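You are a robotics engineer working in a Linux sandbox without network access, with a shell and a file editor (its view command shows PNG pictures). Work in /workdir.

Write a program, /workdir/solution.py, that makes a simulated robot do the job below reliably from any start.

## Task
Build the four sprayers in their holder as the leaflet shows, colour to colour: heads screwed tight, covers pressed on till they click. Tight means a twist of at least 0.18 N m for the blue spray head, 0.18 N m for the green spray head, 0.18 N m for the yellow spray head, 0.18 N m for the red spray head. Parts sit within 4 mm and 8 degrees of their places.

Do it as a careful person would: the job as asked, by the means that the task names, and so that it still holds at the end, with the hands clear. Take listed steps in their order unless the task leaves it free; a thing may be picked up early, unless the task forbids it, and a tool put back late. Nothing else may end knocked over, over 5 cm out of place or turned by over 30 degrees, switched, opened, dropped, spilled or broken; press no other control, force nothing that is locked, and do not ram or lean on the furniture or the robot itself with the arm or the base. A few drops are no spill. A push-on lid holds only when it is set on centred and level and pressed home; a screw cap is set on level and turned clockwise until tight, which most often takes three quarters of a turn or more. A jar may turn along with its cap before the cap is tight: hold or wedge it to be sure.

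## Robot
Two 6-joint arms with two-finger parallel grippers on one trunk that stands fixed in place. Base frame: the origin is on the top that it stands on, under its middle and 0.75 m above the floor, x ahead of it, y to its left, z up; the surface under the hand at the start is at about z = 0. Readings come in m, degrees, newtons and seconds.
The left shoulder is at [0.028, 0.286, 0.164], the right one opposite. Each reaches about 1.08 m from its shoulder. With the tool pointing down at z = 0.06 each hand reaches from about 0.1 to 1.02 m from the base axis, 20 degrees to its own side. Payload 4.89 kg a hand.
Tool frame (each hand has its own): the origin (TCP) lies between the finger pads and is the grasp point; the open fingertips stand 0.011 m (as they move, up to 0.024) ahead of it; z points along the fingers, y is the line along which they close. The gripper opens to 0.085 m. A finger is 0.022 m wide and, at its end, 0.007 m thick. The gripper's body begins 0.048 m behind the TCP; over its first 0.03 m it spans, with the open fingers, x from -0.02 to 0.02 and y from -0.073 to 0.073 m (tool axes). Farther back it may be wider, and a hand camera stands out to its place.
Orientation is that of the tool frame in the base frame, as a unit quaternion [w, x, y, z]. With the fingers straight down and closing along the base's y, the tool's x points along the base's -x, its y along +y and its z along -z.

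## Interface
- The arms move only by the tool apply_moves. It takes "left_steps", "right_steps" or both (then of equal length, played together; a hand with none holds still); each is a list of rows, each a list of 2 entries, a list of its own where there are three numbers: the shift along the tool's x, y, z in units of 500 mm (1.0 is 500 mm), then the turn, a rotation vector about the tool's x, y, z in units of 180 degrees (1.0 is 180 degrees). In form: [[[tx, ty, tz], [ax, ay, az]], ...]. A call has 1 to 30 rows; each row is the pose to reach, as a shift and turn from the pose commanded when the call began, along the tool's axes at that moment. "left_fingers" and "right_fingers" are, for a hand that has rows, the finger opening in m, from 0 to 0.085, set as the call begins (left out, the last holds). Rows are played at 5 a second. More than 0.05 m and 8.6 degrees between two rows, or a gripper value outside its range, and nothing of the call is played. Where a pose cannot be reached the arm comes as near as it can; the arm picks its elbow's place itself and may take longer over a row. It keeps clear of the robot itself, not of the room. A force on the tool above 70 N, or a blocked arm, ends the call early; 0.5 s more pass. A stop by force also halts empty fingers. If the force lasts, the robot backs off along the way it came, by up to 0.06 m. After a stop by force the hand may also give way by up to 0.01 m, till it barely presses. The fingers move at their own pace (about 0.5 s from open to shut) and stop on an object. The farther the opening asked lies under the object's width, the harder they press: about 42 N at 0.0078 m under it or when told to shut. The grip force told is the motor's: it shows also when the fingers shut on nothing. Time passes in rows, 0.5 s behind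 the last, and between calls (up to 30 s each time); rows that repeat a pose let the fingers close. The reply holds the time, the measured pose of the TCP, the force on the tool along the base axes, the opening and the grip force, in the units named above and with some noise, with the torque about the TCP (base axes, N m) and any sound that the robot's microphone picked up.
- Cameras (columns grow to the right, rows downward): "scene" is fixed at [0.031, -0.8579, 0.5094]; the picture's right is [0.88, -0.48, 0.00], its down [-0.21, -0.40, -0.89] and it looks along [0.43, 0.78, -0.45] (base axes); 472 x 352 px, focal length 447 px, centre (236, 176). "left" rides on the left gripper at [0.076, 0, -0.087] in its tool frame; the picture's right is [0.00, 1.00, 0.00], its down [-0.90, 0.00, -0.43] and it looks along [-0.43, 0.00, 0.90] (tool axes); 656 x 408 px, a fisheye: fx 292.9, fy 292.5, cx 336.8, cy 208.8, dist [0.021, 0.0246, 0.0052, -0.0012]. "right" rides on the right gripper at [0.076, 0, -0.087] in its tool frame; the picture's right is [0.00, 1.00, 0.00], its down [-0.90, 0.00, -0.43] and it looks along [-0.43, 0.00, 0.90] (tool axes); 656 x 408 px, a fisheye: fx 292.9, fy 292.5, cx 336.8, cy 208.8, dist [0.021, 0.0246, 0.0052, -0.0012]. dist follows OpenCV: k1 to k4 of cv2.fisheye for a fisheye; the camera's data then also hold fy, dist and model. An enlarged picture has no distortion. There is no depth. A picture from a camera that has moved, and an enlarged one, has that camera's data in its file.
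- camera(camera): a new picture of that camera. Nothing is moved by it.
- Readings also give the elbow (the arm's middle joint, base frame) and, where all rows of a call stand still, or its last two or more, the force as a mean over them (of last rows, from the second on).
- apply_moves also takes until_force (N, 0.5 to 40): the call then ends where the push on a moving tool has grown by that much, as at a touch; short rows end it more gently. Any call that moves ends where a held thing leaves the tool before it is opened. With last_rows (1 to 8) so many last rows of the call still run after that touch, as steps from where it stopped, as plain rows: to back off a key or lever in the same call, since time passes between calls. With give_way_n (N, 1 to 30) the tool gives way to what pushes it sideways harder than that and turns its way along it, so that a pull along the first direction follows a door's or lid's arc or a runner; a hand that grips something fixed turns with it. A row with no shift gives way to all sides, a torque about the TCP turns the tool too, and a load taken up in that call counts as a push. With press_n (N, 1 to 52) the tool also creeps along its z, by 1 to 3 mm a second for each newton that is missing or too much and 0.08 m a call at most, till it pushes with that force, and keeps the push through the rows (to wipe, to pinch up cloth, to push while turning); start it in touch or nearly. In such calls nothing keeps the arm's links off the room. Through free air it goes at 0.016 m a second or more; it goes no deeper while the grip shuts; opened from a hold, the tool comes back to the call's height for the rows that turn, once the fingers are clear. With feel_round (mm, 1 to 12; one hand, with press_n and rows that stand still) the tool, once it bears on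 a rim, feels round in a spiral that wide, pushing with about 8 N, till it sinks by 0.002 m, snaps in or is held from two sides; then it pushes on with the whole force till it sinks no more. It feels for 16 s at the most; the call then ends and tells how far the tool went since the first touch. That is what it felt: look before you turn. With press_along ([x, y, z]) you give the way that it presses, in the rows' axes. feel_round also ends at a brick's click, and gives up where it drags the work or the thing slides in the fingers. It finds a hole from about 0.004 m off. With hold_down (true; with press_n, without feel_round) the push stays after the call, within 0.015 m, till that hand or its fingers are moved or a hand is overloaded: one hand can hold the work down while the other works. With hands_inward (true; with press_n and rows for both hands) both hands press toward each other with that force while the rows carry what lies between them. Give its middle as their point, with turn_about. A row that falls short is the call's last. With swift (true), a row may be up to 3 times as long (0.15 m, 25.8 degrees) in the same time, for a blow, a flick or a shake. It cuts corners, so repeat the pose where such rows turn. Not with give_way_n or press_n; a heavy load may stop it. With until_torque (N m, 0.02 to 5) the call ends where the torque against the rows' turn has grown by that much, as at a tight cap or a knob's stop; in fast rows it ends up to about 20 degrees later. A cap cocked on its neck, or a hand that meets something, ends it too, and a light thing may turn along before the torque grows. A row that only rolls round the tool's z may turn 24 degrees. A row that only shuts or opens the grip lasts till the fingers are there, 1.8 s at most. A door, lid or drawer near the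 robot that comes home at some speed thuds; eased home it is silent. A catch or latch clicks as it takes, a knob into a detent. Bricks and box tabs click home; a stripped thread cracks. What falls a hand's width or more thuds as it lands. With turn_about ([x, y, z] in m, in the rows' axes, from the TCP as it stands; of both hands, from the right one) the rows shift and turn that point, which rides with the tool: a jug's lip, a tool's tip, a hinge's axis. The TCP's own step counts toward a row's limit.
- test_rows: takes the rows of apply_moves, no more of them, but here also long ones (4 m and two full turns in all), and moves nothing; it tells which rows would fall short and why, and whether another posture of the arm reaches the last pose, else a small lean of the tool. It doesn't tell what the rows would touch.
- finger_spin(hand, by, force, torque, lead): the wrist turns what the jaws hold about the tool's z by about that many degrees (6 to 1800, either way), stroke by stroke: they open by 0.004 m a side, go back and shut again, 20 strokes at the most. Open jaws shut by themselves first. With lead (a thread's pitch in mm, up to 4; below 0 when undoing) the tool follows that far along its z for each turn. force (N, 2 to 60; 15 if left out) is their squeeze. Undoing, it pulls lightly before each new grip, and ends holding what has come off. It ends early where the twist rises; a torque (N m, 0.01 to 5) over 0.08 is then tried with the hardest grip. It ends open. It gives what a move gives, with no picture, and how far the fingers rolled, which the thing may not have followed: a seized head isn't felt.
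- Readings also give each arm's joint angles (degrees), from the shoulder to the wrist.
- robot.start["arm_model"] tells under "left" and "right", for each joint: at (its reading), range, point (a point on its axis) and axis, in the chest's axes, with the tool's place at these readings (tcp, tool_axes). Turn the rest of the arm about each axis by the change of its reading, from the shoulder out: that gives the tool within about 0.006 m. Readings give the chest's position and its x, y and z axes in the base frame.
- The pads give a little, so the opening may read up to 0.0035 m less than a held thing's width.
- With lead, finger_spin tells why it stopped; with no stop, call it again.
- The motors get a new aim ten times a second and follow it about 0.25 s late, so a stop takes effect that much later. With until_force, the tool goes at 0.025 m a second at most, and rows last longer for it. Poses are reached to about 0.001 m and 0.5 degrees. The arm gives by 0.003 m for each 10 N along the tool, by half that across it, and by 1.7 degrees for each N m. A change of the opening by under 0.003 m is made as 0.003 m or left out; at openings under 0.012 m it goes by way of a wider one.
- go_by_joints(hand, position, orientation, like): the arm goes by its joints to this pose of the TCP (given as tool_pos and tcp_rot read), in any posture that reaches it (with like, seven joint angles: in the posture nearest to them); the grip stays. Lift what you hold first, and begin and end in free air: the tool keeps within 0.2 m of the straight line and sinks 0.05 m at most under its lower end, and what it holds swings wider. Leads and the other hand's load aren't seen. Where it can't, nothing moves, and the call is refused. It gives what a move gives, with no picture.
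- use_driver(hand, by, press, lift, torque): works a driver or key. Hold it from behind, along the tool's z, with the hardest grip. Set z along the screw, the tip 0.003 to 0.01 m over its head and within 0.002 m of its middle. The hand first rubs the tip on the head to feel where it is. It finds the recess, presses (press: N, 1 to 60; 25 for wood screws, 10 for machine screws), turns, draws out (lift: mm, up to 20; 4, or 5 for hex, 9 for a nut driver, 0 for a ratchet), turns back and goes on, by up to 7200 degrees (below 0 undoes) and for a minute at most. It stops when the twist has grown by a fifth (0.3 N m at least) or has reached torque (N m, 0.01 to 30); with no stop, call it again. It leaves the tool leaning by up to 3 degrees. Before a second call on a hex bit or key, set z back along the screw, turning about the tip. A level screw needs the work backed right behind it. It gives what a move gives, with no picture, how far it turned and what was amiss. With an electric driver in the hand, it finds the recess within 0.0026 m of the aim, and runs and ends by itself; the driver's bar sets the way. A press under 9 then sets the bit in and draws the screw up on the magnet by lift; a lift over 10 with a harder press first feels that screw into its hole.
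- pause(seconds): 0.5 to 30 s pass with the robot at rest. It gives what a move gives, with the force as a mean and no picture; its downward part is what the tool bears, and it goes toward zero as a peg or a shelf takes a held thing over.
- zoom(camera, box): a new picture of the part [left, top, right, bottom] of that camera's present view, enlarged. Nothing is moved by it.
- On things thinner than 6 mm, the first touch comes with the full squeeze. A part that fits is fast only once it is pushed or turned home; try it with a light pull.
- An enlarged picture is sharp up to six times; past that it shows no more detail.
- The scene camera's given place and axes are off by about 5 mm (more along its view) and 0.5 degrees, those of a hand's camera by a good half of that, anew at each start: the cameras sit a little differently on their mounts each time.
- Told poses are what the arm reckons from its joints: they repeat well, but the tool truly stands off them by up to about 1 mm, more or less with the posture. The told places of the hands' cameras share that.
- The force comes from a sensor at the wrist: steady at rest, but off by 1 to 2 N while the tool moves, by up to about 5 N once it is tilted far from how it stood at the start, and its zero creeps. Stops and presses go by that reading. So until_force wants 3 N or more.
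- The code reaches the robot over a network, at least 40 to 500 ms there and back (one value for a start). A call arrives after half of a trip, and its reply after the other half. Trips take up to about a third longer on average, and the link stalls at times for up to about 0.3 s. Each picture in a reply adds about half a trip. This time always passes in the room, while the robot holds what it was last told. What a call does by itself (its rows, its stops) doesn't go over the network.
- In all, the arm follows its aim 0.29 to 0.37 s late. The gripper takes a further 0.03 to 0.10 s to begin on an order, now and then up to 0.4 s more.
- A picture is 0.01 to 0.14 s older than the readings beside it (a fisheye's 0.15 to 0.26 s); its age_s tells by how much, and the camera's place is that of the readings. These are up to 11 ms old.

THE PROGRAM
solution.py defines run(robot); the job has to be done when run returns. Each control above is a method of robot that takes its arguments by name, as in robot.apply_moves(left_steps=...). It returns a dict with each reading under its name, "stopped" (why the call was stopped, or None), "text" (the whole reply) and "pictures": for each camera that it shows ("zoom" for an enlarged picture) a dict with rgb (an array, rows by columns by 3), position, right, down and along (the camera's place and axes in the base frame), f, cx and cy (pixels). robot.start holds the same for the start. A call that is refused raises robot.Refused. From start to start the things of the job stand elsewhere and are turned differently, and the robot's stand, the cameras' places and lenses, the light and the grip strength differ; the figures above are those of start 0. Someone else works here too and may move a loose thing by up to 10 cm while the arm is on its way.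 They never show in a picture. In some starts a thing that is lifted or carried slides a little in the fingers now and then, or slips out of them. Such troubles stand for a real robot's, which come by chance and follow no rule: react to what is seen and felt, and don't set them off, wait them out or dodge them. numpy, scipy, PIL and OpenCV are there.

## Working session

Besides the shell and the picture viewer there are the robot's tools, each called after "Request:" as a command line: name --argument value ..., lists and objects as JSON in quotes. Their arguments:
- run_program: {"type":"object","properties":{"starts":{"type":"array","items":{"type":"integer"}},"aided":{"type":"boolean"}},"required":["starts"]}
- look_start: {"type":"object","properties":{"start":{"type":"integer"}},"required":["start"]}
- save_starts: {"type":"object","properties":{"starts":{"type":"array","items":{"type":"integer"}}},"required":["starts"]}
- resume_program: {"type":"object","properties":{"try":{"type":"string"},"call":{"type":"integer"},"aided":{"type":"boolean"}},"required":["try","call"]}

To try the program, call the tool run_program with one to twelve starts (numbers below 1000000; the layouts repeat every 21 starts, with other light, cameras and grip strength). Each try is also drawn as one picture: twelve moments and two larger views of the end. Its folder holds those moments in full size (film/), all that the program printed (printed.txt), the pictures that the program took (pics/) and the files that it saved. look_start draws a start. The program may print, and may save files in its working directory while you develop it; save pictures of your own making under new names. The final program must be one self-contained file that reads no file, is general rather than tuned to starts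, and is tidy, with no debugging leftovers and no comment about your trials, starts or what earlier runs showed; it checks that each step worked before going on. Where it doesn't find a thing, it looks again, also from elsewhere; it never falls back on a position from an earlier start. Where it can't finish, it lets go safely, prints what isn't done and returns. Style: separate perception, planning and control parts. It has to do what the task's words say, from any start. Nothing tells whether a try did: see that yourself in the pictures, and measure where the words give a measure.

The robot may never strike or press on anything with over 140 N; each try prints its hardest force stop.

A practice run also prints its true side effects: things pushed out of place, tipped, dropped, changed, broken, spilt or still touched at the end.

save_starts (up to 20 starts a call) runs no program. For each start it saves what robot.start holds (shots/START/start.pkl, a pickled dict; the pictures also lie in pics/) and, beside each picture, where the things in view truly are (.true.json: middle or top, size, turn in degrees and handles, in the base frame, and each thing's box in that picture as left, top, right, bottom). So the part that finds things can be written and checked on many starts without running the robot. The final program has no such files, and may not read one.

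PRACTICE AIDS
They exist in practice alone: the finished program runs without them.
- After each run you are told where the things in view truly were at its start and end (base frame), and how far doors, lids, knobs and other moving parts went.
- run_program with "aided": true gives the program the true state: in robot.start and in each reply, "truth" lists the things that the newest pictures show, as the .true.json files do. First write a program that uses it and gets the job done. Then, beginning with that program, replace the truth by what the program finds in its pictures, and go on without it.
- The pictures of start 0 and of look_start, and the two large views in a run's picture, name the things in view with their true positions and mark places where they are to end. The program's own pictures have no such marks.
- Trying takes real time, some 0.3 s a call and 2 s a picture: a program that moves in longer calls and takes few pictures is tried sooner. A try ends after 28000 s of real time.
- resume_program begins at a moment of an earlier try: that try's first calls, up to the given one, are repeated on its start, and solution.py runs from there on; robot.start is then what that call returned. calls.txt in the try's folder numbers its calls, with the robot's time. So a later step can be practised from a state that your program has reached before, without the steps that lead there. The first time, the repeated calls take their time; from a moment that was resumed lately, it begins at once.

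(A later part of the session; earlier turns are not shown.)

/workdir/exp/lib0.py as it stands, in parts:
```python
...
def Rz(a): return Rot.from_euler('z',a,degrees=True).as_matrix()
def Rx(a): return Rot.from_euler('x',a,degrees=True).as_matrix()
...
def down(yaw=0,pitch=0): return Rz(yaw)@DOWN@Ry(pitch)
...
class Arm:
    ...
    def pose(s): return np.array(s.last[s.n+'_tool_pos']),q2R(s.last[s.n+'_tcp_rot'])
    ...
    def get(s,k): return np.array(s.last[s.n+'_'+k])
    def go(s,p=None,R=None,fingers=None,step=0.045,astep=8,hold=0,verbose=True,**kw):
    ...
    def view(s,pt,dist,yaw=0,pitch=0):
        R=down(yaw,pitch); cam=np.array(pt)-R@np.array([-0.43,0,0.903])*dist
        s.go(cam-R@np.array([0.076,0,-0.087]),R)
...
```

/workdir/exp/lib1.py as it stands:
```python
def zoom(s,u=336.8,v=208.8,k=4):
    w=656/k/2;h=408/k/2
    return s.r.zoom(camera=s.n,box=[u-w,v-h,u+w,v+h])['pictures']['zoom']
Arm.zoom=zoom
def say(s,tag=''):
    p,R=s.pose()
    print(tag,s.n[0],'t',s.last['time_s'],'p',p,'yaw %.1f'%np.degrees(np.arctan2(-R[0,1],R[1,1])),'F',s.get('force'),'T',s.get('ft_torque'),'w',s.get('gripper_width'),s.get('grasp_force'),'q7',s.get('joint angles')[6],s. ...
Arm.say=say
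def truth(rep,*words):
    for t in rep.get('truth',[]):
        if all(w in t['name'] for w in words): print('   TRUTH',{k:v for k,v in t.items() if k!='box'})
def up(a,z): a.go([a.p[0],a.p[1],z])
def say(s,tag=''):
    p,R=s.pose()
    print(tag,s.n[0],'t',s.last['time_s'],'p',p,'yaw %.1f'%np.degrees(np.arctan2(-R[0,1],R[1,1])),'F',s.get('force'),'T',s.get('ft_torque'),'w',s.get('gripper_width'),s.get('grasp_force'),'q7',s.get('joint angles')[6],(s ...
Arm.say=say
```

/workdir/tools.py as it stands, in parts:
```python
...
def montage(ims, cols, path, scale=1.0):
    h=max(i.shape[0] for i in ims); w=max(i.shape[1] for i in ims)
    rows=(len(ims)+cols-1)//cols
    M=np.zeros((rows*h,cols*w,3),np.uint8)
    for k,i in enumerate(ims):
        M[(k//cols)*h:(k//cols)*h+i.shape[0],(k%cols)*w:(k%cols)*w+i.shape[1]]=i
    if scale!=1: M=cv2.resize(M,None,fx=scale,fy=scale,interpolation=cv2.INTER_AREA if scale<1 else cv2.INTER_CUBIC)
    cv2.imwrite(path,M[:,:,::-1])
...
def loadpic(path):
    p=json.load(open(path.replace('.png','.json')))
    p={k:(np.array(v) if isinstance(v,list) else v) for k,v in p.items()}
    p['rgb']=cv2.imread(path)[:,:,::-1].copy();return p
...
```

Request:
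resume_program --try "011_start18" --call 152 --aided true

```text
start 18: the program ran to its end; ended at 277 s after 13 calls; force stops 0; side effects: sp head blue is still touched; picture: runs/012_start18/film.png
truly, at the start (base frame, m): blue label bottle middle [0.418, -0.046, 0.073], turned 124.0 degrees; blue neck ring middle [0.268, 0.04, 0.006], turned -135.0 degrees; dip tube middle [0.267, -0.33, 0.083], turned -90.0 degrees; green label bottle middle [0.458, 0.11, 0.073], turned 53.0 degrees; green neck ring middle [0.165, -0.339, 0.006], turned 13.0 degrees; dip tube middle [0.335, -0.33, 0.083], turned -93.0 degrees; yellow label bottle middle [0.583, -0.37, 0.073], turned 162.0 degrees; yellow neck ring middle [0.198, -0.272, 0.006], turned -158.0 degrees; dip tube middle [0.403, -0.33, 0.083], turned -90.0 degrees; red label bottle middle [0.245, -0.151, 0.073], turned -99.0 degrees; red neck ring middle [0.151, -0.166, 0.006], turned 35.0 degrees; dip tube middle [0.472, -0.331, 0.083], turned -90.0 degrees; blue spray head middle [0.43, 0.2, 0.029], turned -157.0 degrees; blue pump cover middle [0.253, 0.104, 0.008], turned 5.0 degrees; green pump cover middle [0.283, 0.419, 0.008], turned 75.0 degrees; yellow spray head middle [0.17, 0.241, 0.029], turned -41.0 degrees
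truly, at the end (base frame, m): blue label bottle middle [0.345, 0.145, 0.078], turned 88.0 degrees; blue neck ring middle [0.345, 0.146, 0.127], turned -139.0 degrees; dip tube middle [0.267, -0.33, 0.083], turned -90.0 degrees; green label bottle middle [0.458, 0.11, 0.073], turned 53.0 degrees; green neck ring middle [0.165, -0.339, 0.006], turned 13.0 degrees; dip tube middle [0.335, -0.33, 0.083], turned -93.0 degrees; yellow label bottle middle [0.583, -0.37, 0.073], turned 162.0 degrees; yellow neck ring middle [0.198, -0.272, 0.006], turned -158.0 degrees; dip tube middle [0.346, 0.145, 0.09], turned -97.0 degrees; red label bottle middle [0.245, -0.151, 0.073], turned -99.0 degrees; red neck ring middle [0.151, -0.166, 0.006], turned 35.0 degrees; dip tube middle [0.472, -0.331, 0.083], turned -90.0 degrees; blue spray head middle [0.355, 0.139, 0.162], turned -30.0 degrees; blue pump cover middle [0.253, 0.104, 0.008], turned 5.0 degrees; green spray head middle [0.138, 0.045, 0.029], turned -99.0 degrees; green pump cover middle [0.283, 0.419, 0.008], turned 75.0 degrees
 l t 256.3 p [0.3448 0.145  0.1873] yaw 169.8 F [ 0.2 -0.2  0.9] T [ 0.02  0.05 -0.01] w 0.045 0.0 q7 -166.0  
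 l t 257.6 p [0.3442 0.1454 0.2385] yaw 169.8 F [0.2 0.2 0.3] T [-0.04  0.04 -0.03] w 0.045 0.1 q7 -166.0  
 l t 261.3 p [0.3447 0.1451 0.2383] yaw -80.0 F [ 0.7 -0.2  0.1] T [0.03 0.11 0.  ] w 0.045 0.0 q7 -55.9  
 l t 264.6 p [0.3455 0.1447 0.2384] yaw 9.8 F [ 0.3 -0.5  0.7] T [ 0.04  0.06 -0.01] w 0.045 0.1 q7 34.1  
 l t 267.5 p [0.3453 0.1448 0.188 ] yaw 9.8 F [ 0.7 -0.3  0.6] T [0.04 0.1  0.  ] w 0.045 0.0 q7 34.0  
 l t 269.4 p [0.3453 0.1447 0.1882] yaw 8.7 F [0.2 0.  1.9] T [ 0.06  0.06 -0.65] w 0.0304 38.2 q7 33.0  
 l t 270.7 p [0.3455 0.1446 0.1872] yaw -0.0 F [-0.1  0.4  3.9] T [ 0.01  0.05 -0.11] w 0.0264 39.1 q7 24.4  
 l t 272.2 p [0.3452 0.1447 0.1869] yaw -9.8 F [ 0.1 -0.1  3.9] T [0.   0.11 0.07] w 0.0257 38.5 q7 14.5  
 l t 273.5 p [0.345  0.1448 0.187 ] yaw -19.3 F [ 1.3 -0.6  3.4] T [0.  0.1 0.2] w 0.0251 38.5 q7 5.0  
 l t 274.8 p [0.3451 0.1447 0.1868] yaw -29.2 F [ 1.  -0.4  5.3] T [-0.05  0.05  0.27] w 0.0248 39.1 q7 -4.9  
 l t 276.0 p [0.3454 0.1445 0.1868] yaw -29.5 F [ 0.4 -0.2  4. ] T [-0.01  0.2   0.08] w 0.0248 39.1 q7 -5.4  
   TRUTH {'name': 'blue label bottle', 'centre': [0.345, 0.145, 0.078], 'size': [0.056, 0.044, 0.146], 'yaw': 88.0, 'tilt': 0, 'foot_top_z': [0.005, 0.151]}
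   TRUTH {'name': 'blue neck ring', 'centre': [0.345, 0.146, 0.127], 'size': [0.042, 0.04, 0.011], 'yaw': -139.0, 'tilt': 0, 'foot_top_z': [0.121, 0.132]}
   TRUTH {'name': 'blue spray head', 'centre': [0.355, 0.139, 0.162], 'size': [0.08, 0.033, 0.058], 'yaw': -30.0, 'tilt': 0, 'foot_top_z': [0.133, 0.191]}
   TRUTH {'name': 'blue pump cover', 'centre': [0.253, 0.104, 0.008], 'size': [0.062, 0.027, 0.016], 'yaw': 5.0, 'tilt': 0, 'foot_top_z': [0.0, 0.016]}
```

```bash
cd /workdir; cat > exp/e8.py <<'E'
def run(robot):
    L=Arm(robot,'left');R=Arm(robot,'right')
    PK=np.array([0.3454,0.1447,0])
    for k in range(30):
        r=L.go(R=L.R@Rz(3),hold=2)
        if r['stopped'] or L.get('ft_torque')[2]>1.2:break
    truth(robot.camera(camera='right'),'blue')
E
cat exp/lib0.py exp/lib1.py exp/e8.py > solution.py; tail -1 runs/012_start18/calls.txt
```

```text
165 276.6 s camera
```

Request:
resume_program --try "012_start18" --call 165 --aided true

```text
start 18: the program ran to its end; ended at 303 s after 18 calls; force stops 0; side effects: sp head blue is still touched; picture: runs/013_start18/film.png
truly, at the start (base frame, m): blue label bottle middle [0.418, -0.046, 0.073], turned 124.0 degrees; blue neck ring middle [0.268, 0.04, 0.006], turned -135.0 degrees; dip tube middle [0.267, -0.33, 0.083], turned -90.0 degrees; green label bottle middle [0.458, 0.11, 0.073], turned 53.0 degrees; green neck ring middle [0.165, -0.339, 0.006], turned 13.0 degrees; dip tube middle [0.335, -0.33, 0.083], turned -93.0 degrees; yellow label bottle middle [0.583, -0.37, 0.073], turned 162.0 degrees; yellow neck ring middle [0.198, -0.272, 0.006], turned -158.0 degrees; dip tube middle [0.403, -0.33, 0.083], turned -90.0 degrees; red label bottle middle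 [0.245, -0.151, 0.073], turned -99.0 degrees; red neck ring middle [0.151, -0.166, 0.006], turned 35.0 degrees; dip tube middle [0.472, -0.331, 0.083], turned -90.0 degrees; blue spray head middle [0.43, 0.2, 0.029], turned -157.0 degrees; blue pump cover middle [0.253, 0.104, 0.008], turned 5.0 degrees; green pump cover middle [0.283, 0.419, 0.008], turned 75.0 degrees; yellow spray head middle [0.17, 0.241, 0.029], turned -41.0 degrees
truly, at the end (base frame, m): blue label bottle middle [0.345, 0.145, 0.078], turned 87.0 degrees; blue neck ring middle [0.345, 0.146, 0.127], turned -139.0 degrees; dip tube middle [0.267, -0.33, 0.083], turned -90.0 degrees; green label bottle middle [0.458, 0.11, 0.073], turned 53.0 degrees; green neck ring middle [0.165, -0.339, 0.006], turned 13.0 degrees; dip tube middle [0.335, -0.33, 0.083], turned -93.0 degrees; yellow label bottle middle [0.583, -0.37, 0.073], turned 162.0 degrees; yellow neck ring middle [0.198, -0.272, 0.006], turned -158.0 degrees; dip tube middle [0.346, 0.145, 0.09], turned -110.0 degrees; red label bottle middle [0.245, -0.151, 0.073], turned -99.0 degrees; red neck ring middle [0.151, -0.166, 0.006], turned 35.0 degrees; dip tube middle [0.472, -0.331, 0.083], turned -90.0 degrees; blue spray head middle [0.349, 0.135, 0.162], turned -68.0 degrees; blue pump cover middle [0.253, 0.104, 0.008], turned 5.0 degrees; green spray head middle [0.138, 0.045, 0.029], turned -99.0 degrees; green pump cover middle [0.283, 0.419, 0.008], turned 75.0 degrees
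 t 278.2 p [0.3454 0.1445 0.1869] yaw -32.4 F [ 0.3 -0.1  3.9] T [-0.1  -0.11  0.25] w 0.0248 38.9 q7 -8.2  
 l t 279.7 p [0.3452 0.1446 0.1868] yaw -35.5 F [0.2 0.  3.3] T [-0.01  0.09  0.29] w 0.0248 38.6 q7 -11.2  
 l t 281.2 p [0.3449 0.1448 0.1868] yaw -38.3 F [ 1.9 -1.   3.5] T [-0.02  0.06  0.34] w 0.0248 39.1 q7 -14.1  
 l t 282.7 p [0.3452 0.1447 0.1868] yaw -41.1 F [ 0.6 -0.1  3.9] T [-0.03  0.1   0.41] w 0.0248 38.3 q7 -16.9  
 l t 284.2 p [0.3453 0.1446 0.1868] yaw -43.9 F [ 0.  -0.3  3.9] T [-0.03  0.07  0.47] w 0.0251 39.4 q7 -19.7  
 l t 285.7 p [0.3454 0.1446 0.1868] yaw -46.8 F [ 0.  -0.6  3.9] T [0.01 0.07 0.6 ] w 0.0257 38.8 q7 -22.7  
 l t 287.2 p [0.3451 0.1449 0.1868] yaw -49.5 F [ 1.6 -1.   3.5] T [-0.01  0.05  0.72] w 0.026 39.2 q7 -25.5  
 l t 288.7 p [0.3452 0.1449 0.1867] yaw -52.8 F [ 0.5 -0.5  3.3] T [-0.03  0.04  0.72] w 0.026 39.2 q7 -28.7  
 l t 290.2 p [0.3453 0.1448 0.1867] yaw -55.5 F [-0.1 -0.1  4.9] T [-0.05  0.07  0.8 ] w 0.0264 39.5 q7 -31.5  
 l t 291.7 p [0.3453 0.1448 0.1867] yaw -58.4 F [ 0.1 -0.3  4. ] T [-0.04  0.1   0.86] w 0.0264 39.2 q7 -34.3  
 l t 293.2 p [0.3454 0.1447 0.1866] yaw -61.2 F [ 0.  -0.6  3.8] T [0.02 0.1  0.84] w 0.0267 38.6 q7 -37.1  
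 l t 294.7 p [0.3454 0.1447 0.1866] yaw -64.0 F [-0.3 -0.5  4.3] T [-0.02  0.07  0.99] w 0.0267 37.8 q7 -40.0  
 l t 296.2 p [0.3454 0.1447 0.1866] yaw -67.2 F [ 0.  -0.9  4.4] T [0.05 0.1  0.98] w 0.0273 38.6 q7 -43.1  
 l t 297.7 p [0.3452 0.1449 0.1865] yaw -70.0 F [ 0.  -0.9  3.9] T [0.02 0.05 1.04] w 0.0276 38.7 q7 -46.1  
 l t 299.2 p [0.3453 0.1449 0.1865] yaw -72.9 F [-0.6 -0.8  3.7] T [0.03 0.02 1.13] w 0.0285 38.6 q7 -48.9  
 l t 300.7 p [0.3452 0.1449 0.1864] yaw -75.8 F [-0.3  0.1  3. ] T [-0.14 -0.03  1.18] w 0.0288 38.9 q7 -51.7  
 l t 302.2 p [0.3454 0.1448 0.1864] yaw -78.8 F [-0.4 -0.3  3.7] T [-0.04  0.06  1.24] w 0.0291 38.9 q7 -54.7  
   TRUTH {'name': 'blue label bottle', 'centre': [0.345, 0.145, 0.078], 'size': [0.056, 0.044, 0.146], 'yaw': 87.0, 'tilt': 0, 'foot_top_z': [0.005, 0.152]}
   TRUTH {'name': 'blue neck ring', 'centre': [0.345, 0.146, 0.127], 'size': [0.042, 0.04, 0.011], 'yaw': -139.0, 'tilt': 0, 'foot_top_z': [0.121, 0.132]}
   TRUTH {'name': 'blue spray head', 'centre': [0.349, 0.135, 0.162], 'size': [0.08, 0.033, 0.058], 'yaw': -68.0, 'tilt': 0, 'foot_top_z': [0.133, 0.191]}
   TRUTH {'name': 'blue pump cover', 'centre': [0.253, 0.104, 0.008], 'size': [0.062, 0.027, 0.016], 'yaw': 5.0, 'tilt': 0, 'foot_top_z': [0.0, 0.016]}
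```

```bash
cd /workdir; head -16 runs/013_start18/printed.txt
```

```text
 l t 278.2 p [0.3454 0.1445 0.1869] yaw -32.4 F [ 0.3 -0.1  3.9] T [-0.1  -0.11  0.25] w 0.0248 38.9 q7 -8.2  
 l t 279.7 p [0.3452 0.1446 0.1868] yaw -35.5 F [0.2 0.  3.3] T [-0.01  0.09  0.29] w 0.0248 38.6 q7 -11.2  
 l t 281.2 p [0.3449 0.1448 0.1868] yaw -38.3 F [ 1.9 -1.   3.5] T [-0.02  0.06  0.34] w 0.0248 39.1 q7 -14.1  
 l t 282.7 p [0.3452 0.1447 0.1868] yaw -41.1 F [ 0.6 -0.1  3.9] T [-0.03  0.1   0.41] w 0.0248 38.3 q7 -16.9  
 l t 284.2 p [0.3453 0.1446 0.1868] yaw -43.9 F [ 0.  -0.3  3.9] T [-0.03  0.07  0.47] w 0.0251 39.4 q7 -19.7  
 l t 285.7 p [0.3454 0.1446 0.1868] yaw -46.8 F [ 0.  -0.6  3.9] T [0.01 0.07 0.6 ] w 0.0257 38.8 q7 -22.7  
 l t 287.2 p [0.3451 0.1449 0.1868] yaw -49.5 F [ 1.6 -1.   3.5] T [-0.01  0.05  0.72] w 0.026 39.2 q7 -25.5  
 l t 288.7 p [0.3452 0.1449 0.1867] yaw -52.8 F [ 0.5 -0.5  3.3] T [-0.03  0.04  0.72] w 0.026 39.2 q7 -28.7  
 l t 290.2 p [0.3453 0.1448 0.1867] yaw -55.5 F [-0.1 -0.1  4.9] T [-0.05  0.07  0.8 ] w 0.0264 39.5 q7 -31.5  
 l t 291.7 p [0.3453 0.1448 0.1867] yaw -58.4 F [ 0.1 -0.3  4. ] T [-0.04  0.1   0.86] w 0.0264 39.2 q7 -34.3  
 l t 293.2 p [0.3454 0.1447 0.1866] yaw -61.2 F [ 0.  -0.6  3.8] T [0.02 0.1  0.84] w 0.0267 38.6 q7 -37.1  
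 l t 294.7 p [0.3454 0.1447 0.1866] yaw -64.0 F [-0.3 -0.5  4.3] T [-0.02  0.07  0.99] w 0.0267 37.8 q7 -40.0  
 l t 296.2 p [0.3454 0.1447 0.1866] yaw -67.2 F [ 0.  -0.9  4.4] T [0.05 0.1  0.98] w 0.0273 38.6 q7 -43.1  
 l t 297.7 p [0.3452 0.1449 0.1865] yaw -70.0 F [ 0.  -0.9  3.9] T [0.02 0.05 1.04] w 0.0276 38.7 q7 -46.1  
 l t 299.2 p [0.3453 0.1449 0.1865] yaw -72.9 F [-0.6 -0.8  3.7] T [0.03 0.02 1.13] w 0.0285 38.6 q7 -48.9  
 l t 300.7 p [0.3452 0.1449 0.1864] yaw -75.8 F [-0.3  0.1  3. ] T [-0.14 -0.03  1.18] w 0.0288 38.9 q7 -51.7  
```

```bash
cd /workdir; python3 -c "
from tools import *
fs=sorted(glob.glob('runs/009_start18/pics/*zoom.png'))[-6:]+sorted(glob.glob('runs/01[012]_start18/pics/*zoom.png'))
ims=[]
for f in fs:
    i=loadpic(f)['rgb'][::-1,::-1].copy();cv2.putText(i,f[5:9]+f[-13:],(5,30),0,1,(255,0,255),2);ims.append(i)
montage(ims[:9],3,'tmp/a.png',0.7)"
```

```text
(no output)
```

View /workdir/tmp/a.png

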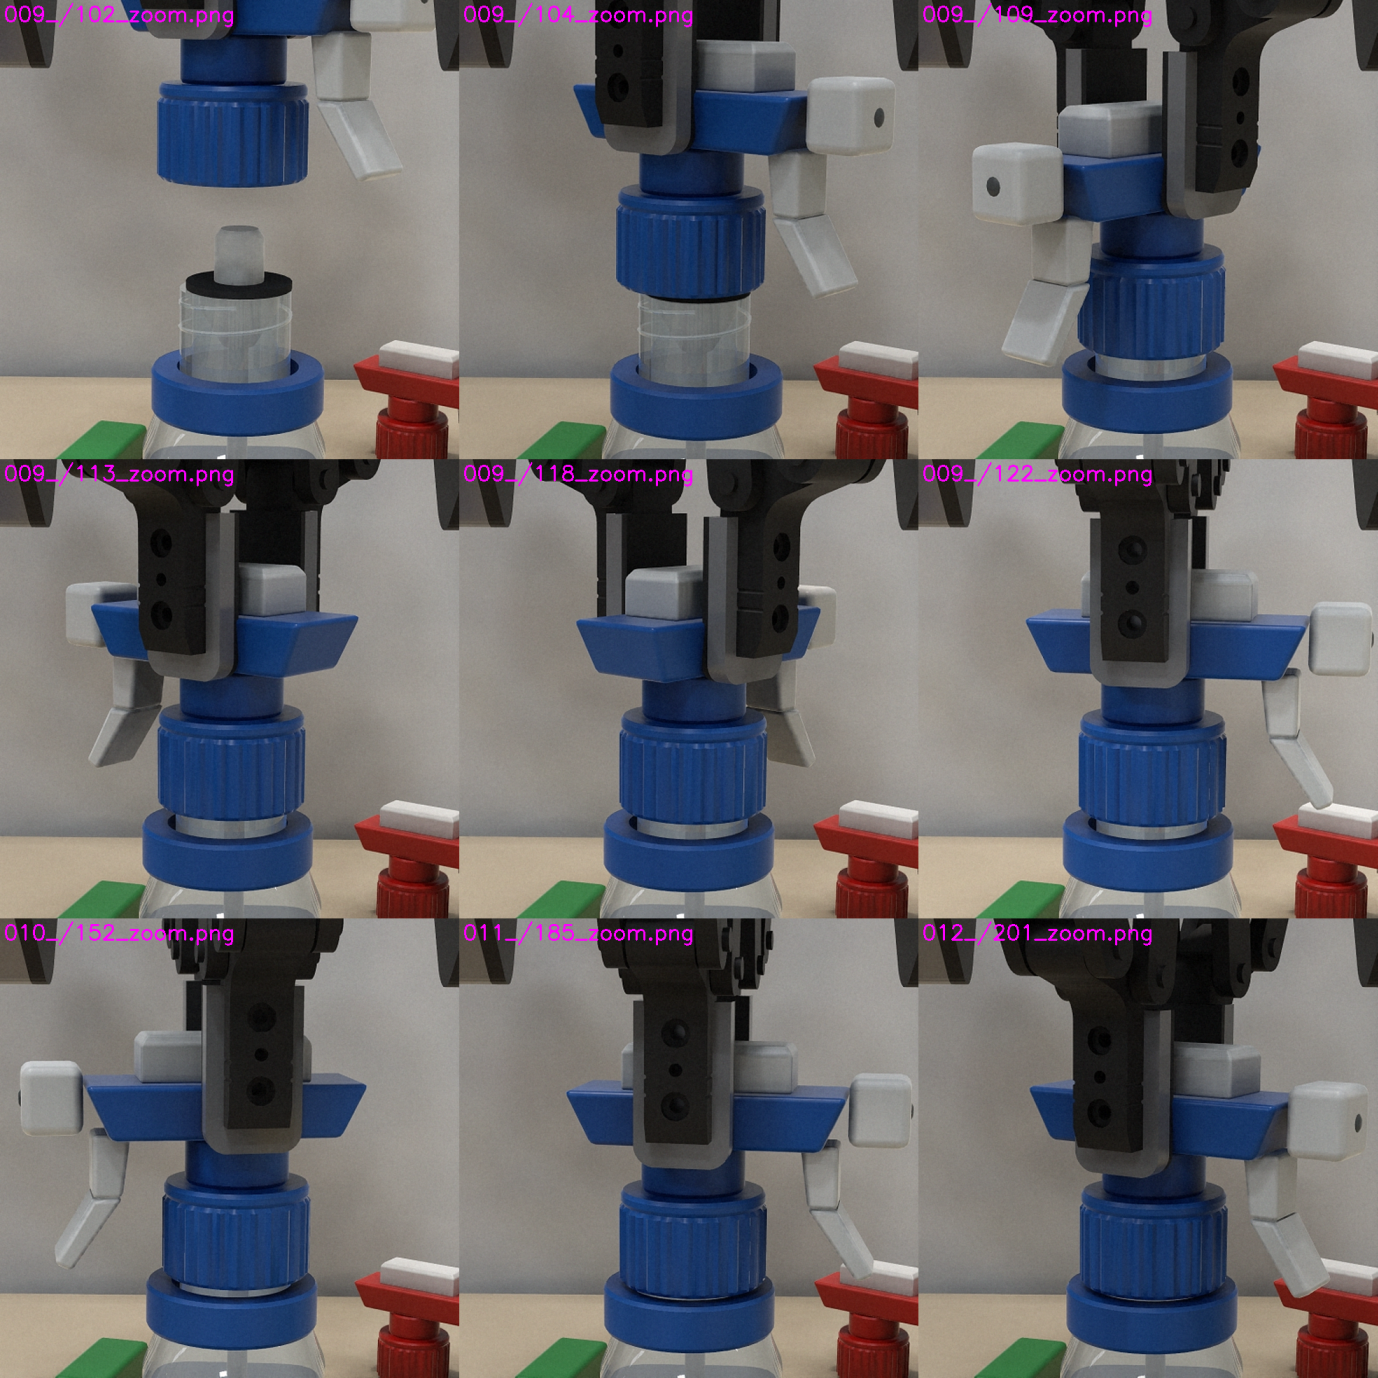

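```bash
cd /workdir; cat > exp/e9.py <<'E'
Y0=140
def yaw(a):
    p,R=a.pose();return np.degrees(np.arctan2(-R[0,1],R[1,1]))
def run(robot):
    L=Arm(robot,'left');R=Arm(robot,'right')
    PK=np.array([0.3456,0.1442,0])
    y0=Y0
    L.go(PK+[0,0,0.3],down(y0));L.go(PK+[0,0,0.225]-down(y0)@[0.0007,0,0],hold=2)
    L.go([L.p[0],L.p[1],0.18],until_force=5)
    L.go(hold=6,press_n=8)
    tot=0
    for k in range(4):
        q=L.get('joint angles')[6];n=min(q+168,330)
        r=L.go(R=L.R@Rz(n/2),astep=12,press_n=5,until_torque=0.2)
        if not r['stopped']: r=L.go(R=L.R@Rz(n/2),astep=12,press_n=5,until_torque=0.2)
        tot+=q-L.get('joint angles')[6];print('total',tot)
        if r['stopped']:break
        z=L.p[2];y=yaw(L)
        L.go(fingers=0.045,hold=1);up(L,0.235);L.go(R=down(y+90),astep=22);L.go(PK+[0,0,0.235],down(y+180));L.go(PK+[0,0,z],until_force=4);L.go(fingers=0,hold=3)
    for k in range(30):
        r=L.go(R=L.R@Rz(3),hold=2)
        if r['stopped'] or L.get('ft_torque')[2]>0.35:break
    truth(robot.camera(camera='right'),'blue','head')
E
cat exp/lib0.py exp/lib1.py exp/e9.py > solution.py
```

```text
(no output)
```

Request:
resume_program --try "008_start18" --call 75 --aided true

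```text
start 18: the program ran to its end; ended at 211 s after 32 calls; force stops 0; side effects: sp head blue is still touched; picture: runs/014_start18/film.png
truly, at the start (base frame, m): blue label bottle middle [0.418, -0.046, 0.073], turned 124.0 degrees; blue neck ring middle [0.268, 0.04, 0.006], turned -135.0 degrees; dip tube middle [0.267, -0.33, 0.083], turned -90.0 degrees; green label bottle middle [0.458, 0.11, 0.073], turned 53.0 degrees; green neck ring middle [0.165, -0.339, 0.006], turned 13.0 degrees; dip tube middle [0.335, -0.33, 0.083], turned -93.0 degrees; yellow label bottle middle [0.583, -0.37, 0.073], turned 162.0 degrees; yellow neck ring middle [0.198, -0.272, 0.006], turned -158.0 degrees; dip tube middle [0.403, -0.33, 0.083], turned -90.0 degrees; red label bottle middle [0.245, -0.151, 0.073], turned -99.0 degrees; red neck ring middle [0.151, -0.166, 0.006], turned 35.0 degrees; dip tube middle [0.472, -0.331, 0.083], turned -90.0 degrees; blue spray head middle [0.43, 0.2, 0.029], turned -157.0 degrees; blue pump cover middle [0.253, 0.104, 0.008], turned 5.0 degrees; green pump cover middle [0.283, 0.419, 0.008], turned 75.0 degrees; yellow spray head middle [0.17, 0.241, 0.029], turned -41.0 degrees
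truly, at the end (base frame, m): blue label bottle middle [0.345, 0.145, 0.079], turned 88.0 degrees; blue neck ring middle [0.345, 0.146, 0.128], turned -138.0 degrees; dip tube middle [0.267, -0.33, 0.083], turned -90.0 degrees; green label bottle middle [0.458, 0.11, 0.073], turned 53.0 degrees; green neck ring middle [0.165, -0.339, 0.006], turned 13.0 degrees; dip tube middle [0.335, -0.33, 0.083], turned -93.0 degrees; yellow label bottle middle [0.583, -0.37, 0.073], turned 162.0 degrees; yellow neck ring middle [0.198, -0.272, 0.006], turned -158.0 degrees; dip tube middle [0.345, 0.145, 0.091], turned -91.0 degrees; red label bottle middle [0.245, -0.151, 0.073], turned -99.0 degrees; red neck ring middle [0.151, -0.166, 0.006], turned 35.0 degrees; dip tube middle [0.472, -0.331, 0.083], turned -90.0 degrees; blue spray head middle [0.355, 0.14, 0.163], turned -25.0 degrees; blue pump cover middle [0.253, 0.104, 0.008], turned 5.0 degrees; green spray head middle [0.138, 0.045, 0.029], turned -99.0 degrees; green pump cover middle [0.283, 0.419, 0.008], turned 75.0 degrees
.1937] yaw -9.9 F [0.2 0.  1.6] T [0.01 0.07 0.  ] w 0.0248 38.5 q7 14.3  
 l t 173.4 p [0.3455 0.1444 0.1931] yaw -101.2 F [-0.2  0.   3.7] T [-0.01  0.07  0.02] w 0.0248 38.9 q7 -76.9  
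 l t 175.9 p [0.3452 0.1444 0.1923] yaw 167.8 F [0.3 0.2 3.5] T [-0.01  0.11  0.04] w 0.0248 38.7 q7 -167.9  
total 512.3000000000001
 l t 177.4 p [0.3451 0.1446 0.191 ] yaw 167.7 F [0.4 0.1 0.3] T [-0.01  0.08  0.  ] w 0.0453 0.1 q7 -167.9  
 l t 178.5 p [0.3455 0.1446 0.2338] yaw 167.7 F [0.6 0.  0. ] T [ 0.01  0.1  -0.01] w 0.0453 0.0 q7 -167.9  
 l t 180.5 p [0.3455 0.1447 0.2337] yaw -102.1 F [0.7 0.5 0.5] T [-0.08  0.1  -0.01] w 0.0453 0.1 q7 -77.7  
 l t 183.8 p [0.346  0.1444 0.2339] yaw -12.2 F [ 0.6  0.3 -0.1] T [-0.05  0.09  0.01] w 0.0453 0.1 q7 12.1  
 l t 186.4 p [0.3457 0.1446 0.1911] yaw -12.2 F [0.1 0.4 0.6] T [-0.07  0.02  0.02] w 0.0453 0.1 q7 12.1  
 l t 188.3 p [0.3458 0.1447 0.1914] yaw -12.2 F [-0.2 -0.2  0.5] T [ 0.02 -0.01  0.01] w 0.0248 38.9 q7 12.1  
 l t 190.8 p [0.346  0.1443 0.1907] yaw -102.3 F [-0.5  0.   3.1] T [-0.03  0.06  0.04] w 0.0248 38.7 q7 -78.0  
 l t 193.3 p [0.3459 0.1443 0.1895] yaw 167.7 F [-1.3  0.4  5.8] T [-0.01  0.04  0.04] w 0.0248 39.1 q7 -168.0  
total 692.4000000000001
 l t 195.2 p [0.3459 0.1443 0.1897] yaw 167.7 F [ 0.3  0.  -0.1] T [ 0.    0.04 -0.01] w 0.0456 0.1 q7 -168.0  
 l t 196.5 p [0.345  0.1448 0.2336] yaw 167.7 F [ 0.1  0.3 -0.2] T [-0.05  0.04 -0.01] w 0.0456 0.0 q7 -168.0  
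 l t 198.4 p [0.346  0.1444 0.2335] yaw -102.3 F [0.7 0.1 0.3] T [-0.01  0.11  0.  ] w 0.0456 0.1 q7 -77.9  
 l t 201.7 p [0.3454 0.1449 0.2331] yaw -12.3 F [0.2 0.3 0.4] T [-0.05  0.04 -0.01] w 0.0456 0.1 q7 12.2  
 l t 204.5 p [0.3456 0.1448 0.1886] yaw -12.3 F [0.4 0.3 0.5] T [-0.06  0.06  0.01] w 0.0456 0.1 q7 12.2  
 l t 206.4 p [0.3456 0.1448 0.1884] yaw -12.3 F [0.4 0.8 2.1] T [-0.1   0.06  0.02] w 0.0248 38.2 q7 12.1  
 l t 207.6 p [0.3456 0.1446 0.1884] yaw -21.3 F [ 0.7 -0.1  1.3] T [-0.03  0.08 -0.39] w 0.0248 38.9 q7 3.2 stopped in row 3 (left hand): the torque grew by the amount asked; the commanded pose is now the measured one 
total 701.3000000000001
 l t 209.1 p [0.3456 0.1447 0.1888] yaw -23.4 F [-0.1  0.2  0.7] T [-0.01  0.   -0.01] w 0.0248 38.5 q7 1.1  
 l t 210.6 p [0.3456 0.1447 0.1888] yaw -25.5 F [ 0.2 -0.1  0.6] T [-0.05  0.02  0.48] w 0.0248 38.1 q7 -1.2  
   TRUTH {'name': 'blue spray head', 'centre': [0.355, 0.14, 0.163], 'size': [0.08, 0.033, 0.058], 'yaw': -25.0, 'tilt': 0, 'foot_top_z': [0.134, 0.192]}
```

```bash
cd /workdir; cat runs/014_start18/printed.txt | cut -c1-200 | head -24
```

```text
 l t 145.3 p [0.3455 0.1452 0.3003] yaw 139.9 F [0.2 0.3 0.2] T [-0.02  0.04  0.  ] w 0.0248 38.7 q7 164.1  
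 l t 147.0 p [0.3444 0.1456 0.2252] yaw 139.8 F [ 0.7 -0.3  0.1] T [0.05 0.09 0.01] w 0.0248 39.0 q7 164.1  
 l t 148.8 p [0.3446 0.1456 0.2097] yaw 139.8 F [ 0.3  0.2 -0.2] T [-0.05  0.06  0.  ] w 0.0248 39.2 q7 164.1 stopped in row 1 (left hand): the force on the tool changed by as much as was asked; the c
 l t 151.1 p [0.345  0.1452 0.2094] yaw 139.8 F [-0.4 -0.3  7.6] T [-0.08  0.02  0.  ] w 0.0248 39.3 q7 163.9  
 l t 154.8 p [0.3449 0.1454 0.1958] yaw -25.2 F [ 2.1 -1.2  5. ] T [-0.1  -0.1   0.04] w 0.0248 39.0 q7 -0.9  
 l t 158.7 p [0.3446 0.1453 0.1945] yaw 169.7 F [-0.7 -0.5  3.5] T [-0.26  0.05  0.03] w 0.0248 38.4 q7 -166.2  
total 330.1
 l t 160.2 p [0.345  0.1461 0.1931] yaw 169.9 F [-0.1 -0.1 -0.1] T [ 0.   -0.02  0.  ] w 0.0453 0.1 q7 -165.9  
 l t 161.3 p [0.3451 0.1458 0.2337] yaw 169.9 F [ 0.6  0.1 -0.2] T [-0.01  0.11 -0.01] w 0.0453 0.0 q7 -165.9  
 l t 163.2 p [0.3451 0.1458 0.2334] yaw -99.9 F [ 0.3 -0.2  0.4] T [ 0.02  0.05 -0.02] w 0.0453 0.0 q7 -75.7  
 l t 166.5 p [0.3461 0.1451 0.2331] yaw -9.9 F [0.4 0.5 0.3] T [-0.08  0.05 -0.03] w 0.0453 0.1 q7 14.3  
 l t 169.0 p [0.3457 0.1451 0.1932] yaw -9.9 F [0.4 0.1 0.4] T [-0.03  0.06  0.  ] w 0.0453 0.1 q7 14.3  
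 l t 170.9 p [0.3459 0.145  0.1937] yaw -9.9 F [0.2 0.  1.6] T [0.01 0.07 0.  ] w 0.0248 38.5 q7 14.3  
 l t 173.4 p [0.3455 0.1444 0.1931] yaw -101.2 F [-0.2  0.   3.7] T [-0.01  0.07  0.02] w 0.0248 38.9 q7 -76.9  
 l t 175.9 p [0.3452 0.1444 0.1923] yaw 167.8 F [0.3 0.2 3.5] T [-0.01  0.11  0.04] w 0.0248 38.7 q7 -167.9  
total 512.3000000000001
 l t 177.4 p [0.3451 0.1446 0.191 ] yaw 167.7 F [0.4 0.1 0.3] T [-0.01  0.08  0.  ] w 0.0453 0.1 q7 -167.9  
 l t 178.5 p [0.3455 0.1446 0.2338] yaw 167.7 F [0.6 0.  0. ] T [ 0.01  0.1  -0.01] w 0.0453 0.0 q7 -167.9  
 l t 180.5 p [0.3455 0.1447 0.2337] yaw -102.1 F [0.7 0.5 0.5] T [-0.08  0.1  -0.01] w 0.0453 0.1 q7 -77.7  
 l t 183.8 p [0.346  0.1444 0.2339] yaw -12.2 F [ 0.6  0.3 -0.1] T [-0.05  0.09  0.01] w 0.0453 0.1 q7 12.1  
 l t 186.4 p [0.3457 0.1446 0.1911] yaw -12.2 F [0.1 0.4 0.6] T [-0.07  0.02  0.02] w 0.0453 0.1 q7 12.1  
 l t 188.3 p [0.3458 0.1447 0.1914] yaw -12.2 F [-0.2 -0.2  0.5] T [ 0.02 -0.01  0.01] w 0.0248 38.9 q7 12.1  
 l t 190.8 p [0.346  0.1443 0.1907] yaw -102.3 F [-0.5  0.   3.1] T [-0.03  0.06  0.04] w 0.0248 38.7 q7 -78.0  
 l t 193.3 p [0.3459 0.1443 0.1895] yaw 167.7 F [-1.3  0.4  5.8] T [-0.01  0.04  0.04] w 0.0248 39.1 q7 -168.0  
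```

```bash
cd /workdir; sed -i 's/^Y0=140/Y0=0/; s/L.go(hold=6,press_n=8)/L.go(hold=2,press_n=8,feel_round=3)/; s/PK=np.array(\[0.3456,0.1442,0\])/PK=np.array([0.3458,0.1440,0])/' exp/e9.py; sed -i 's/for k in range(4)/for k in range(6)/' exp/e9.py; cat exp/lib0.py exp/lib1.py exp/e9.py > solution.py
```

```text
(no output)
```

Request:
resume_program --try "008_start18" --call 75 --aided true

```text
start 18: the program ran to its end; ended at 222 s after 33 calls; force stops 0; side effects: sp head blue is still touched; picture: runs/015_start18/film.png
truly, at the start (base frame, m): blue label bottle middle [0.418, -0.046, 0.073], turned 124.0 degrees; blue neck ring middle [0.268, 0.04, 0.006], turned -135.0 degrees; dip tube middle [0.267, -0.33, 0.083], turned -90.0 degrees; green label bottle middle [0.458, 0.11, 0.073], turned 53.0 degrees; green neck ring middle [0.165, -0.339, 0.006], turned 13.0 degrees; dip tube middle [0.335, -0.33, 0.083], turned -93.0 degrees; yellow label bottle middle [0.583, -0.37, 0.073], turned 162.0 degrees; yellow neck ring middle [0.198, -0.272, 0.006], turned -158.0 degrees; dip tube middle [0.403, -0.33, 0.083], turned -90.0 degrees; red label bottle middle [0.245, -0.151, 0.073], turned -99.0 degrees; red neck ring middle [0.151, -0.166, 0.006], turned 35.0 degrees; dip tube middle [0.472, -0.331, 0.083], turned -90.0 degrees; blue spray head middle [0.43, 0.2, 0.029], turned -157.0 degrees; blue pump cover middle [0.253, 0.104, 0.008], turned 5.0 degrees; green pump cover middle [0.283, 0.419, 0.008], turned 75.0 degrees; yellow spray head middle [0.17, 0.241, 0.029], turned -41.0 degrees
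truly, at the end (base frame, m): blue label bottle middle [0.345, 0.145, 0.079], turned 87.0 degrees; blue neck ring middle [0.346, 0.144, 0.127], turned -137.0 degrees; dip tube middle [0.267, -0.33, 0.083], turned -90.0 degrees; green label bottle middle [0.458, 0.11, 0.073], turned 53.0 degrees; green neck ring middle [0.165, -0.339, 0.006], turned 13.0 degrees; dip tube middle [0.335, -0.33, 0.083], turned -93.0 degrees; yellow label bottle middle [0.583, -0.37, 0.073], turned 162.0 degrees; yellow neck ring middle [0.198, -0.272, 0.006], turned -158.0 degrees; dip tube middle [0.346, 0.145, 0.091], turned -93.0 degrees; red label bottle middle [0.245, -0.151, 0.073], turned -99.0 degrees; red neck ring middle [0.151, -0.166, 0.006], turned 35.0 degrees; dip tube middle [0.472, -0.331, 0.083], turned -90.0 degrees; blue spray head middle [0.343, 0.134, 0.163], turned -100.0 degrees; blue pump cover middle [0.253, 0.104, 0.008], turned 5.0 degrees; green spray head middle [0.138, 0.045, 0.029], turned -99.0 degrees; green pump cover middle [0.283, 0.419, 0.008], turned 75.0 degrees
12.4  
 l t 181.4 p [0.3459 0.1438 0.1929] yaw -102.2 F [-0.7 -0.7  3.2] T [-0.28  0.26  0.04] w 0.0248 38.9 q7 -78.0  
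 l t 183.9 p [0.3457 0.1438 0.192 ] yaw 167.6 F [-2.2  1.1  5.6] T [-0.01  0.56  0.03] w 0.0248 38.7 q7 -168.0  
total 371.5
 l t 185.8 p [0.3453 0.1443 0.192 ] yaw 167.5 F [0.5 0.2 0.2] T [-0.03  0.09  0.  ] w 0.0453 0.1 q7 -168.2  
 l t 186.9 p [0.3452 0.1446 0.2341] yaw 167.5 F [0.3 0.5 0.6] T [-0.07  0.05 -0.03] w 0.0453 0.2 q7 -167.9  
 l t 188.8 p [0.3454 0.1446 0.2337] yaw -102.5 F [0.1 0.1 0.3] T [-0.03  0.03 -0.01] w 0.0453 0.0 q7 -77.9  
 l t 192.1 p [0.3456 0.1447 0.2335] yaw -12.6 F [ 0.3  0.1 -0.2] T [-0.03  0.07  0.  ] w 0.0453 0.0 q7 12.0  
 l t 194.8 p [0.3455 0.1447 0.1906] yaw -12.6 F [0.3 0.1 0.6] T [-0.01  0.06  0.  ] w 0.0453 0.1 q7 11.9  
 l t 196.7 p [0.3455 0.1448 0.1909] yaw -12.6 F [0.6 0.1 0.8] T [-0.01  0.11  0.  ] w 0.0248 38.4 q7 11.9  
 l t 199.2 p [0.3451 0.1447 0.1901] yaw -102.3 F [-0.7 -0.2  3.5] T [-0.05  0.32  0.02] w 0.0248 38.7 q7 -78.2  
 l t 201.7 p [0.346  0.1447 0.1892] yaw 167.7 F [-2.3 -0.7  2.9] T [-0.17  0.25  0.03] w 0.0248 39.2 q7 -168.1  
total 551.5
 l t 203.2 p [0.3459 0.1453 0.188 ] yaw 167.6 F [ 0.4 -0.1  0.1] T [ 0.01  0.07 -0.01] w 0.045 0.0 q7 -168.0  
 l t 204.4 p [0.3453 0.1446 0.2344] yaw 167.6 F [0.9 0.1 0.3] T [-0.03  0.14 -0.02] w 0.045 0.1 q7 -167.9  
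 l t 206.3 p [0.3453 0.1446 0.2342] yaw -102.5 F [0.9 0.2 0.3] T [-0.04  0.14  0.  ] w 0.045 0.0 q7 -78.2  
 l t 209.6 p [0.3452 0.1443 0.234 ] yaw -12.3 F [0.1 0.6 0.5] T [-0.09  0.03 -0.01] w 0.045 0.2 q7 12.3  
 l t 212.4 p [0.3455 0.144  0.1883] yaw -12.4 F [0.5 0.1 0. ] T [-0.04  0.08  0.01] w 0.045 0.1 q7 12.2  
 l t 214.5 p [0.3456 0.144  0.1885] yaw -12.4 F [0.7 0.2 0.4] T [-0.07  0.16  0.  ] w 0.0248 39.3 q7 12.1  
 l t 217.4 p [0.345  0.1441 0.1873] yaw -95.6 F [0.7 0.2 2.3] T [ 0.    0.06 -0.44] w 0.0248 38.9 q7 -71.4 stopped in row 8 (left hand): the torque grew by the amount asked; the commanded pose is now the measured one 
total 635.0
 l t 218.9 p [0.345  0.1441 0.1877] yaw -97.4 F [0.1 0.1 2.9] T [ 0.02  0.15 -0.02] w 0.0248 38.6 q7 -73.1  
 l t 220.4 p [0.345  0.144  0.1877] yaw -100.0 F [-0.2  0.5  3.8] T [-0.04  0.05  0.23] w 0.0248 38.5 q7 -75.7  
 l t 221.9 p [0.345  0.1441 0.1876] yaw -102.2 F [0.2 0.3 2.6] T [-0.13  0.02  0.75] w 0.0257 38.9 q7 -78.0  
   TRUTH {'name': 'blue spray head', 'centre': [0.343, 0.134, 0.163], 'size': [0.08, 0.033, 0.058], 'yaw': -100.0, 'tilt': 0, 'foot_top_z': [0.134, 0.192]}
```

```bash
cd /workdir; cat runs/015_start18/printed.txt | cut -c1-330 | head -8; grep total runs/015_start18/printed.txt
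```

```text
 l t 142.7 p [0.3457 0.1447 0.3003] yaw -0.0 F [0.1 0.3 0.1] T [-0.05  0.03  0.01] w 0.0248 38.7 q7 24.3  
 l t 144.4 p [0.3457 0.1455 0.2256] yaw -0.0 F [0.2 0.2 0.1] T [-0.04  0.05  0.01] w 0.0248 39.0 q7 24.2  
 l t 146.2 p [0.3464 0.145  0.2092] yaw -0.0 F [0.2 0.1 2.1] T [-0.02  0.08  0.  ] w 0.0248 39.2 q7 24.2 stopped in row 1 (left hand): the force on the tool changed by as much as was asked; the commanded pose now li 
 l t 161.7 p [0.3466 0.1459 0.1968] yaw -1.1 F [0.1 0.1 1.3] T [-0.02  0.   -0.01] w 0.0248 39.3 q7 22.9 stopped in row 3 (left hand): it sank and bears again, or is held from two sides; the commanded pose is now th ['the left tool went since the first touch: [0.0005, 0.001, -0.0128]']
 l t 164.2 p [0.3468 0.1451 0.1959] yaw -96.5 F [-0.4 -0.3  3.3] T [-0.23  0.19  0.03] w 0.0248 38.7 q7 -72.4  
 l t 166.7 p [0.3466 0.1454 0.195 ] yaw 167.9 F [-1.1 -0.8  3.6] T [-0.3   0.18  0.02] w 0.0248 38.4 q7 -168.2  
total 191.1
 l t 168.2 p [0.347  0.1459 0.1934] yaw 168.0 F [0.2 0.6 0.4] T [-0.11  0.04  0.  ] w 0.0453 0.1 q7 -168.0  
total 191.1
total 371.5
total 551.5
total 635.0
```

```bash
cd /workdir; cat > exp/e10.py <<'E'
def run(robot):
    L=Arm(robot,'left');R=Arm(robot,'right')
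    PK=np.array([0.3453,0.1446,0]);S=np.array([0.48,0.05,0.40])
    L.go(fingers=0.045,hold=1);up(L,0.3);L.go(R=down(-100),hold=2);L.zoom(336.8,208,3)
    R.go([0.45,-0.15,0.42]);R.view(S,0.27,90,-64.5)
    L.go([0.253,0.104,0.3],down(5),fingers=0.045);up(L,0.06);L.go([0.253,0.104,0.028],until_force=5);L.go(fingers=0,hold=3);up(L,0.3)
    for y in (0,90):
        L.go(S+[0,0,0.02],down(y),hold=2);R.zoom_at(S,6);L.zoom(336.8,250,2.2)
    L.go(S+[0,0.012,0.014],Rx(-48)@down(0),hold=2);R.zoom_at(S,6);L.go(S+[0,0,0.02],down(0))
    a=np.radians(-100);C=PK+0.0041*np.array([np.cos(a),np.sin(a),0])
    L.go(C+[0,0,0.3],down(-100));L.go(C+[0,0,0.228],hold=2)
    R.view(PK+[0,0,0.19],0.29,90,-55);R.zoom_at(PK+[0,0,0.19],6)
    L.go([L.p[0],L.p[1],0.2],until_force=4)
    for f in (5,10,15,20,25,30):
        L.go(hold=4,press_n=f);print([l for l in L.last['text'].split('\n') if 'sound' in l or 'click' in l], [k for k in L.last if not k.startswith(('left','right'))])
        if f in (5,30): R.zoom_at(PK+[0,0,0.19],6)
    L.go(fingers=0.045,hold=1);up(L,0.3);R.zoom_at(PK+[0,0,0.19],6)
    truth(robot.camera(camera='right'),'blue')
E
cat exp/lib0.py exp/lib1.py exp/e10.py > solution.py; tail -1 runs/015_start18/calls.txt
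```

```text
108 222.2 s camera
```

Request:
resume_program --try "015_start18" --call 108 --aided true

```text
start 18: the program ran to its end; ended at 280 s after 36 calls; force stops 1, the hardest at 70 N; side effects: none; picture: runs/016_start18/film.png
truly, at the start (base frame, m): blue label bottle middle [0.418, -0.046, 0.073], turned 124.0 degrees; blue neck ring middle [0.268, 0.04, 0.006], turned -135.0 degrees; dip tube middle [0.267, -0.33, 0.083], turned -90.0 degrees; green label bottle middle [0.458, 0.11, 0.073], turned 53.0 degrees; green neck ring middle [0.165, -0.339, 0.006], turned 13.0 degrees; dip tube middle [0.335, -0.33, 0.083], turned -93.0 degrees; yellow label bottle middle [0.583, -0.37, 0.073], turned 162.0 degrees; yellow neck ring middle [0.198, -0.272, 0.006], turned -158.0 degrees; dip tube middle [0.403, -0.33, 0.083], turned -90.0 degrees; red label bottle middle [0.245, -0.151, 0.073], turned -99.0 degrees; red neck ring middle [0.151, -0.166, 0.006], turned 35.0 degrees; dip tube middle [0.472, -0.331, 0.083], turned -90.0 degrees; blue spray head middle [0.43, 0.2, 0.029], turned -157.0 degrees; blue pump cover middle [0.253, 0.104, 0.008], turned 5.0 degrees; green pump cover middle [0.283, 0.419, 0.008], turned 75.0 degrees; yellow spray head middle [0.17, 0.241, 0.029], turned -41.0 degrees
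truly, at the end (base frame, m): blue label bottle middle [0.346, 0.145, 0.079], turned 90.0 degrees; blue neck ring middle [0.346, 0.143, 0.128], turned -136.0 degrees; dip tube middle [0.267, -0.33, 0.083], turned -90.0 degrees; green label bottle middle [0.458, 0.11, 0.073], turned 53.0 degrees; green neck ring middle [0.165, -0.339, 0.006], turned 13.0 degrees; dip tube middle [0.335, -0.33, 0.083], turned -93.0 degrees; yellow label bottle middle [0.583, -0.37, 0.073], turned 162.0 degrees; yellow neck ring middle [0.198, -0.272, 0.006], turned -158.0 degrees; dip tube middle [0.346, 0.145, 0.091], turned -91.0 degrees; red label bottle middle [0.245, -0.151, 0.073], turned -99.0 degrees; red neck ring middle [0.151, -0.166, 0.006], turned 35.0 degrees; dip tube middle [0.472, -0.331, 0.083], turned -90.0 degrees; blue spray head middle [0.344, 0.134, 0.163], turned -97.0 degrees; blue pump cover middle [0.253, 0.104, 0.008], turned 5.0 degrees; green spray head middle [0.138, 0.045, 0.029], turned -99.0 degrees; green pump cover middle [0.283, 0.419, 0.008], turned 75.0 degrees
T [-0.03  0.07  0.  ] w 0.04 38.5 q7 -75.2  ['stops so far: 1, the hardest at 70 N']
 l t 264.1 p [0.3451 0.1401 0.1919] yaw -100.0 F [ 0.5  0.1 -0.3] T [-0.02  0.1   0.  ] w 0.04 38.6 q7 -75.2  ['stops so far: 1, the hardest at 70 N']
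[] ['stopped', 'text', 'time_s', 'chest position', 'chest axes', 'stops so far', 'truth', 'pictures']
 l t 266.4 p [0.3453 0.1401 0.1766] yaw -100.0 F [-0.1 -0.3  0.1] T [0.03 0.   0.01] w 0.04 39.1 q7 -75.1  ['stops so far: 1, the hardest at 70 N']
[] ['stopped', 'text', 'time_s', 'chest position', 'chest axes', 'stops so far', 'truth', 'pictures']
 l t 268.2 p [0.3447 0.1406 0.1577] yaw -100.0 F [ 0.4 -0.4  0.2] T [0.08 0.06 0.01] w 0.04 38.7 q7 -75.1  ['stops so far: 1, the hardest at 70 N']
[] ['stopped', 'text', 'time_s', 'chest position', 'chest axes', 'stops so far', 'truth', 'pictures']
 l t 270.2 p [0.3455 0.1407 0.142 ] yaw -99.9 F [-1.4  4.9 21.2] T [0.17 0.26 0.04] w 0.04 38.6 q7 -75.0  ['stops so far: 1, the hardest at 70 N']
[] ['stopped', 'text', 'time_s', 'chest position', 'chest axes', 'stops so far', 'truth', 'pictures']
 l t 272.1 p [0.3455 0.1409 0.1418] yaw -99.8 F [-0.9  5.4 24.2] T [0.06 0.2  0.03] w 0.04 38.7 q7 -75.1  ['stops so far: 1, the hardest at 70 N']
[] ['stopped', 'text', 'time_s', 'chest position', 'chest axes', 'stops so far', 'truth', 'pictures']
 l t 274.0 p [0.3466 0.141  0.1419] yaw -99.8 F [-2.6  6.8 29.4] T [0.08 0.28 0.04] w 0.04 39.1 q7 -75.1  ['stops so far: 1, the hardest at 70 N']
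[] ['stopped', 'text', 'time_s', 'chest position', 'chest axes', 'stops so far', 'truth', 'pictures']
 l t 277.1 p [0.3464 0.1412 0.1442] yaw -99.8 F [0.5 0.4 1.6] T [-0.05  0.09  0.  ] w 0.0453 0.0 q7 -75.1  ['stops so far: 1, the hardest at 70 N']
 l t 278.8 p [0.3449 0.1406 0.2895] yaw -99.8 F [0.2 0.  0.5] T [-0.03  0.04  0.  ] w 0.0453 0.1 q7 -75.0  ['stops so far: 1, the hardest at 70 N']
   TRUTH {'name': 'blue label bottle', 'centre': [0.346, 0.145, 0.079], 'size': [0.056, 0.044, 0.146], 'yaw': 90.0, 'tilt': 0, 'foot_top_z': [0.006, 0.152]}
   TRUTH {'name': 'blue neck ring', 'centre': [0.346, 0.143, 0.128], 'size': [0.042, 0.04, 0.011], 'yaw': -136.0, 'tilt': 0, 'foot_top_z': [0.122, 0.133]}
   TRUTH {'name': 'blue spray head', 'centre': [0.344, 0.134, 0.163], 'size': [0.08, 0.033, 0.058], 'yaw': -97.0, 'tilt': 0, 'foot_top_z': [0.134, 0.192]}
   TRUTH {'name': 'blue pump cover', 'centre': [0.253, 0.104, 0.008], 'size': [0.062, 0.027, 0.016], 'yaw': 5.0, 'tilt': 0, 'foot_top_z': [0.0, 0.016]}
```

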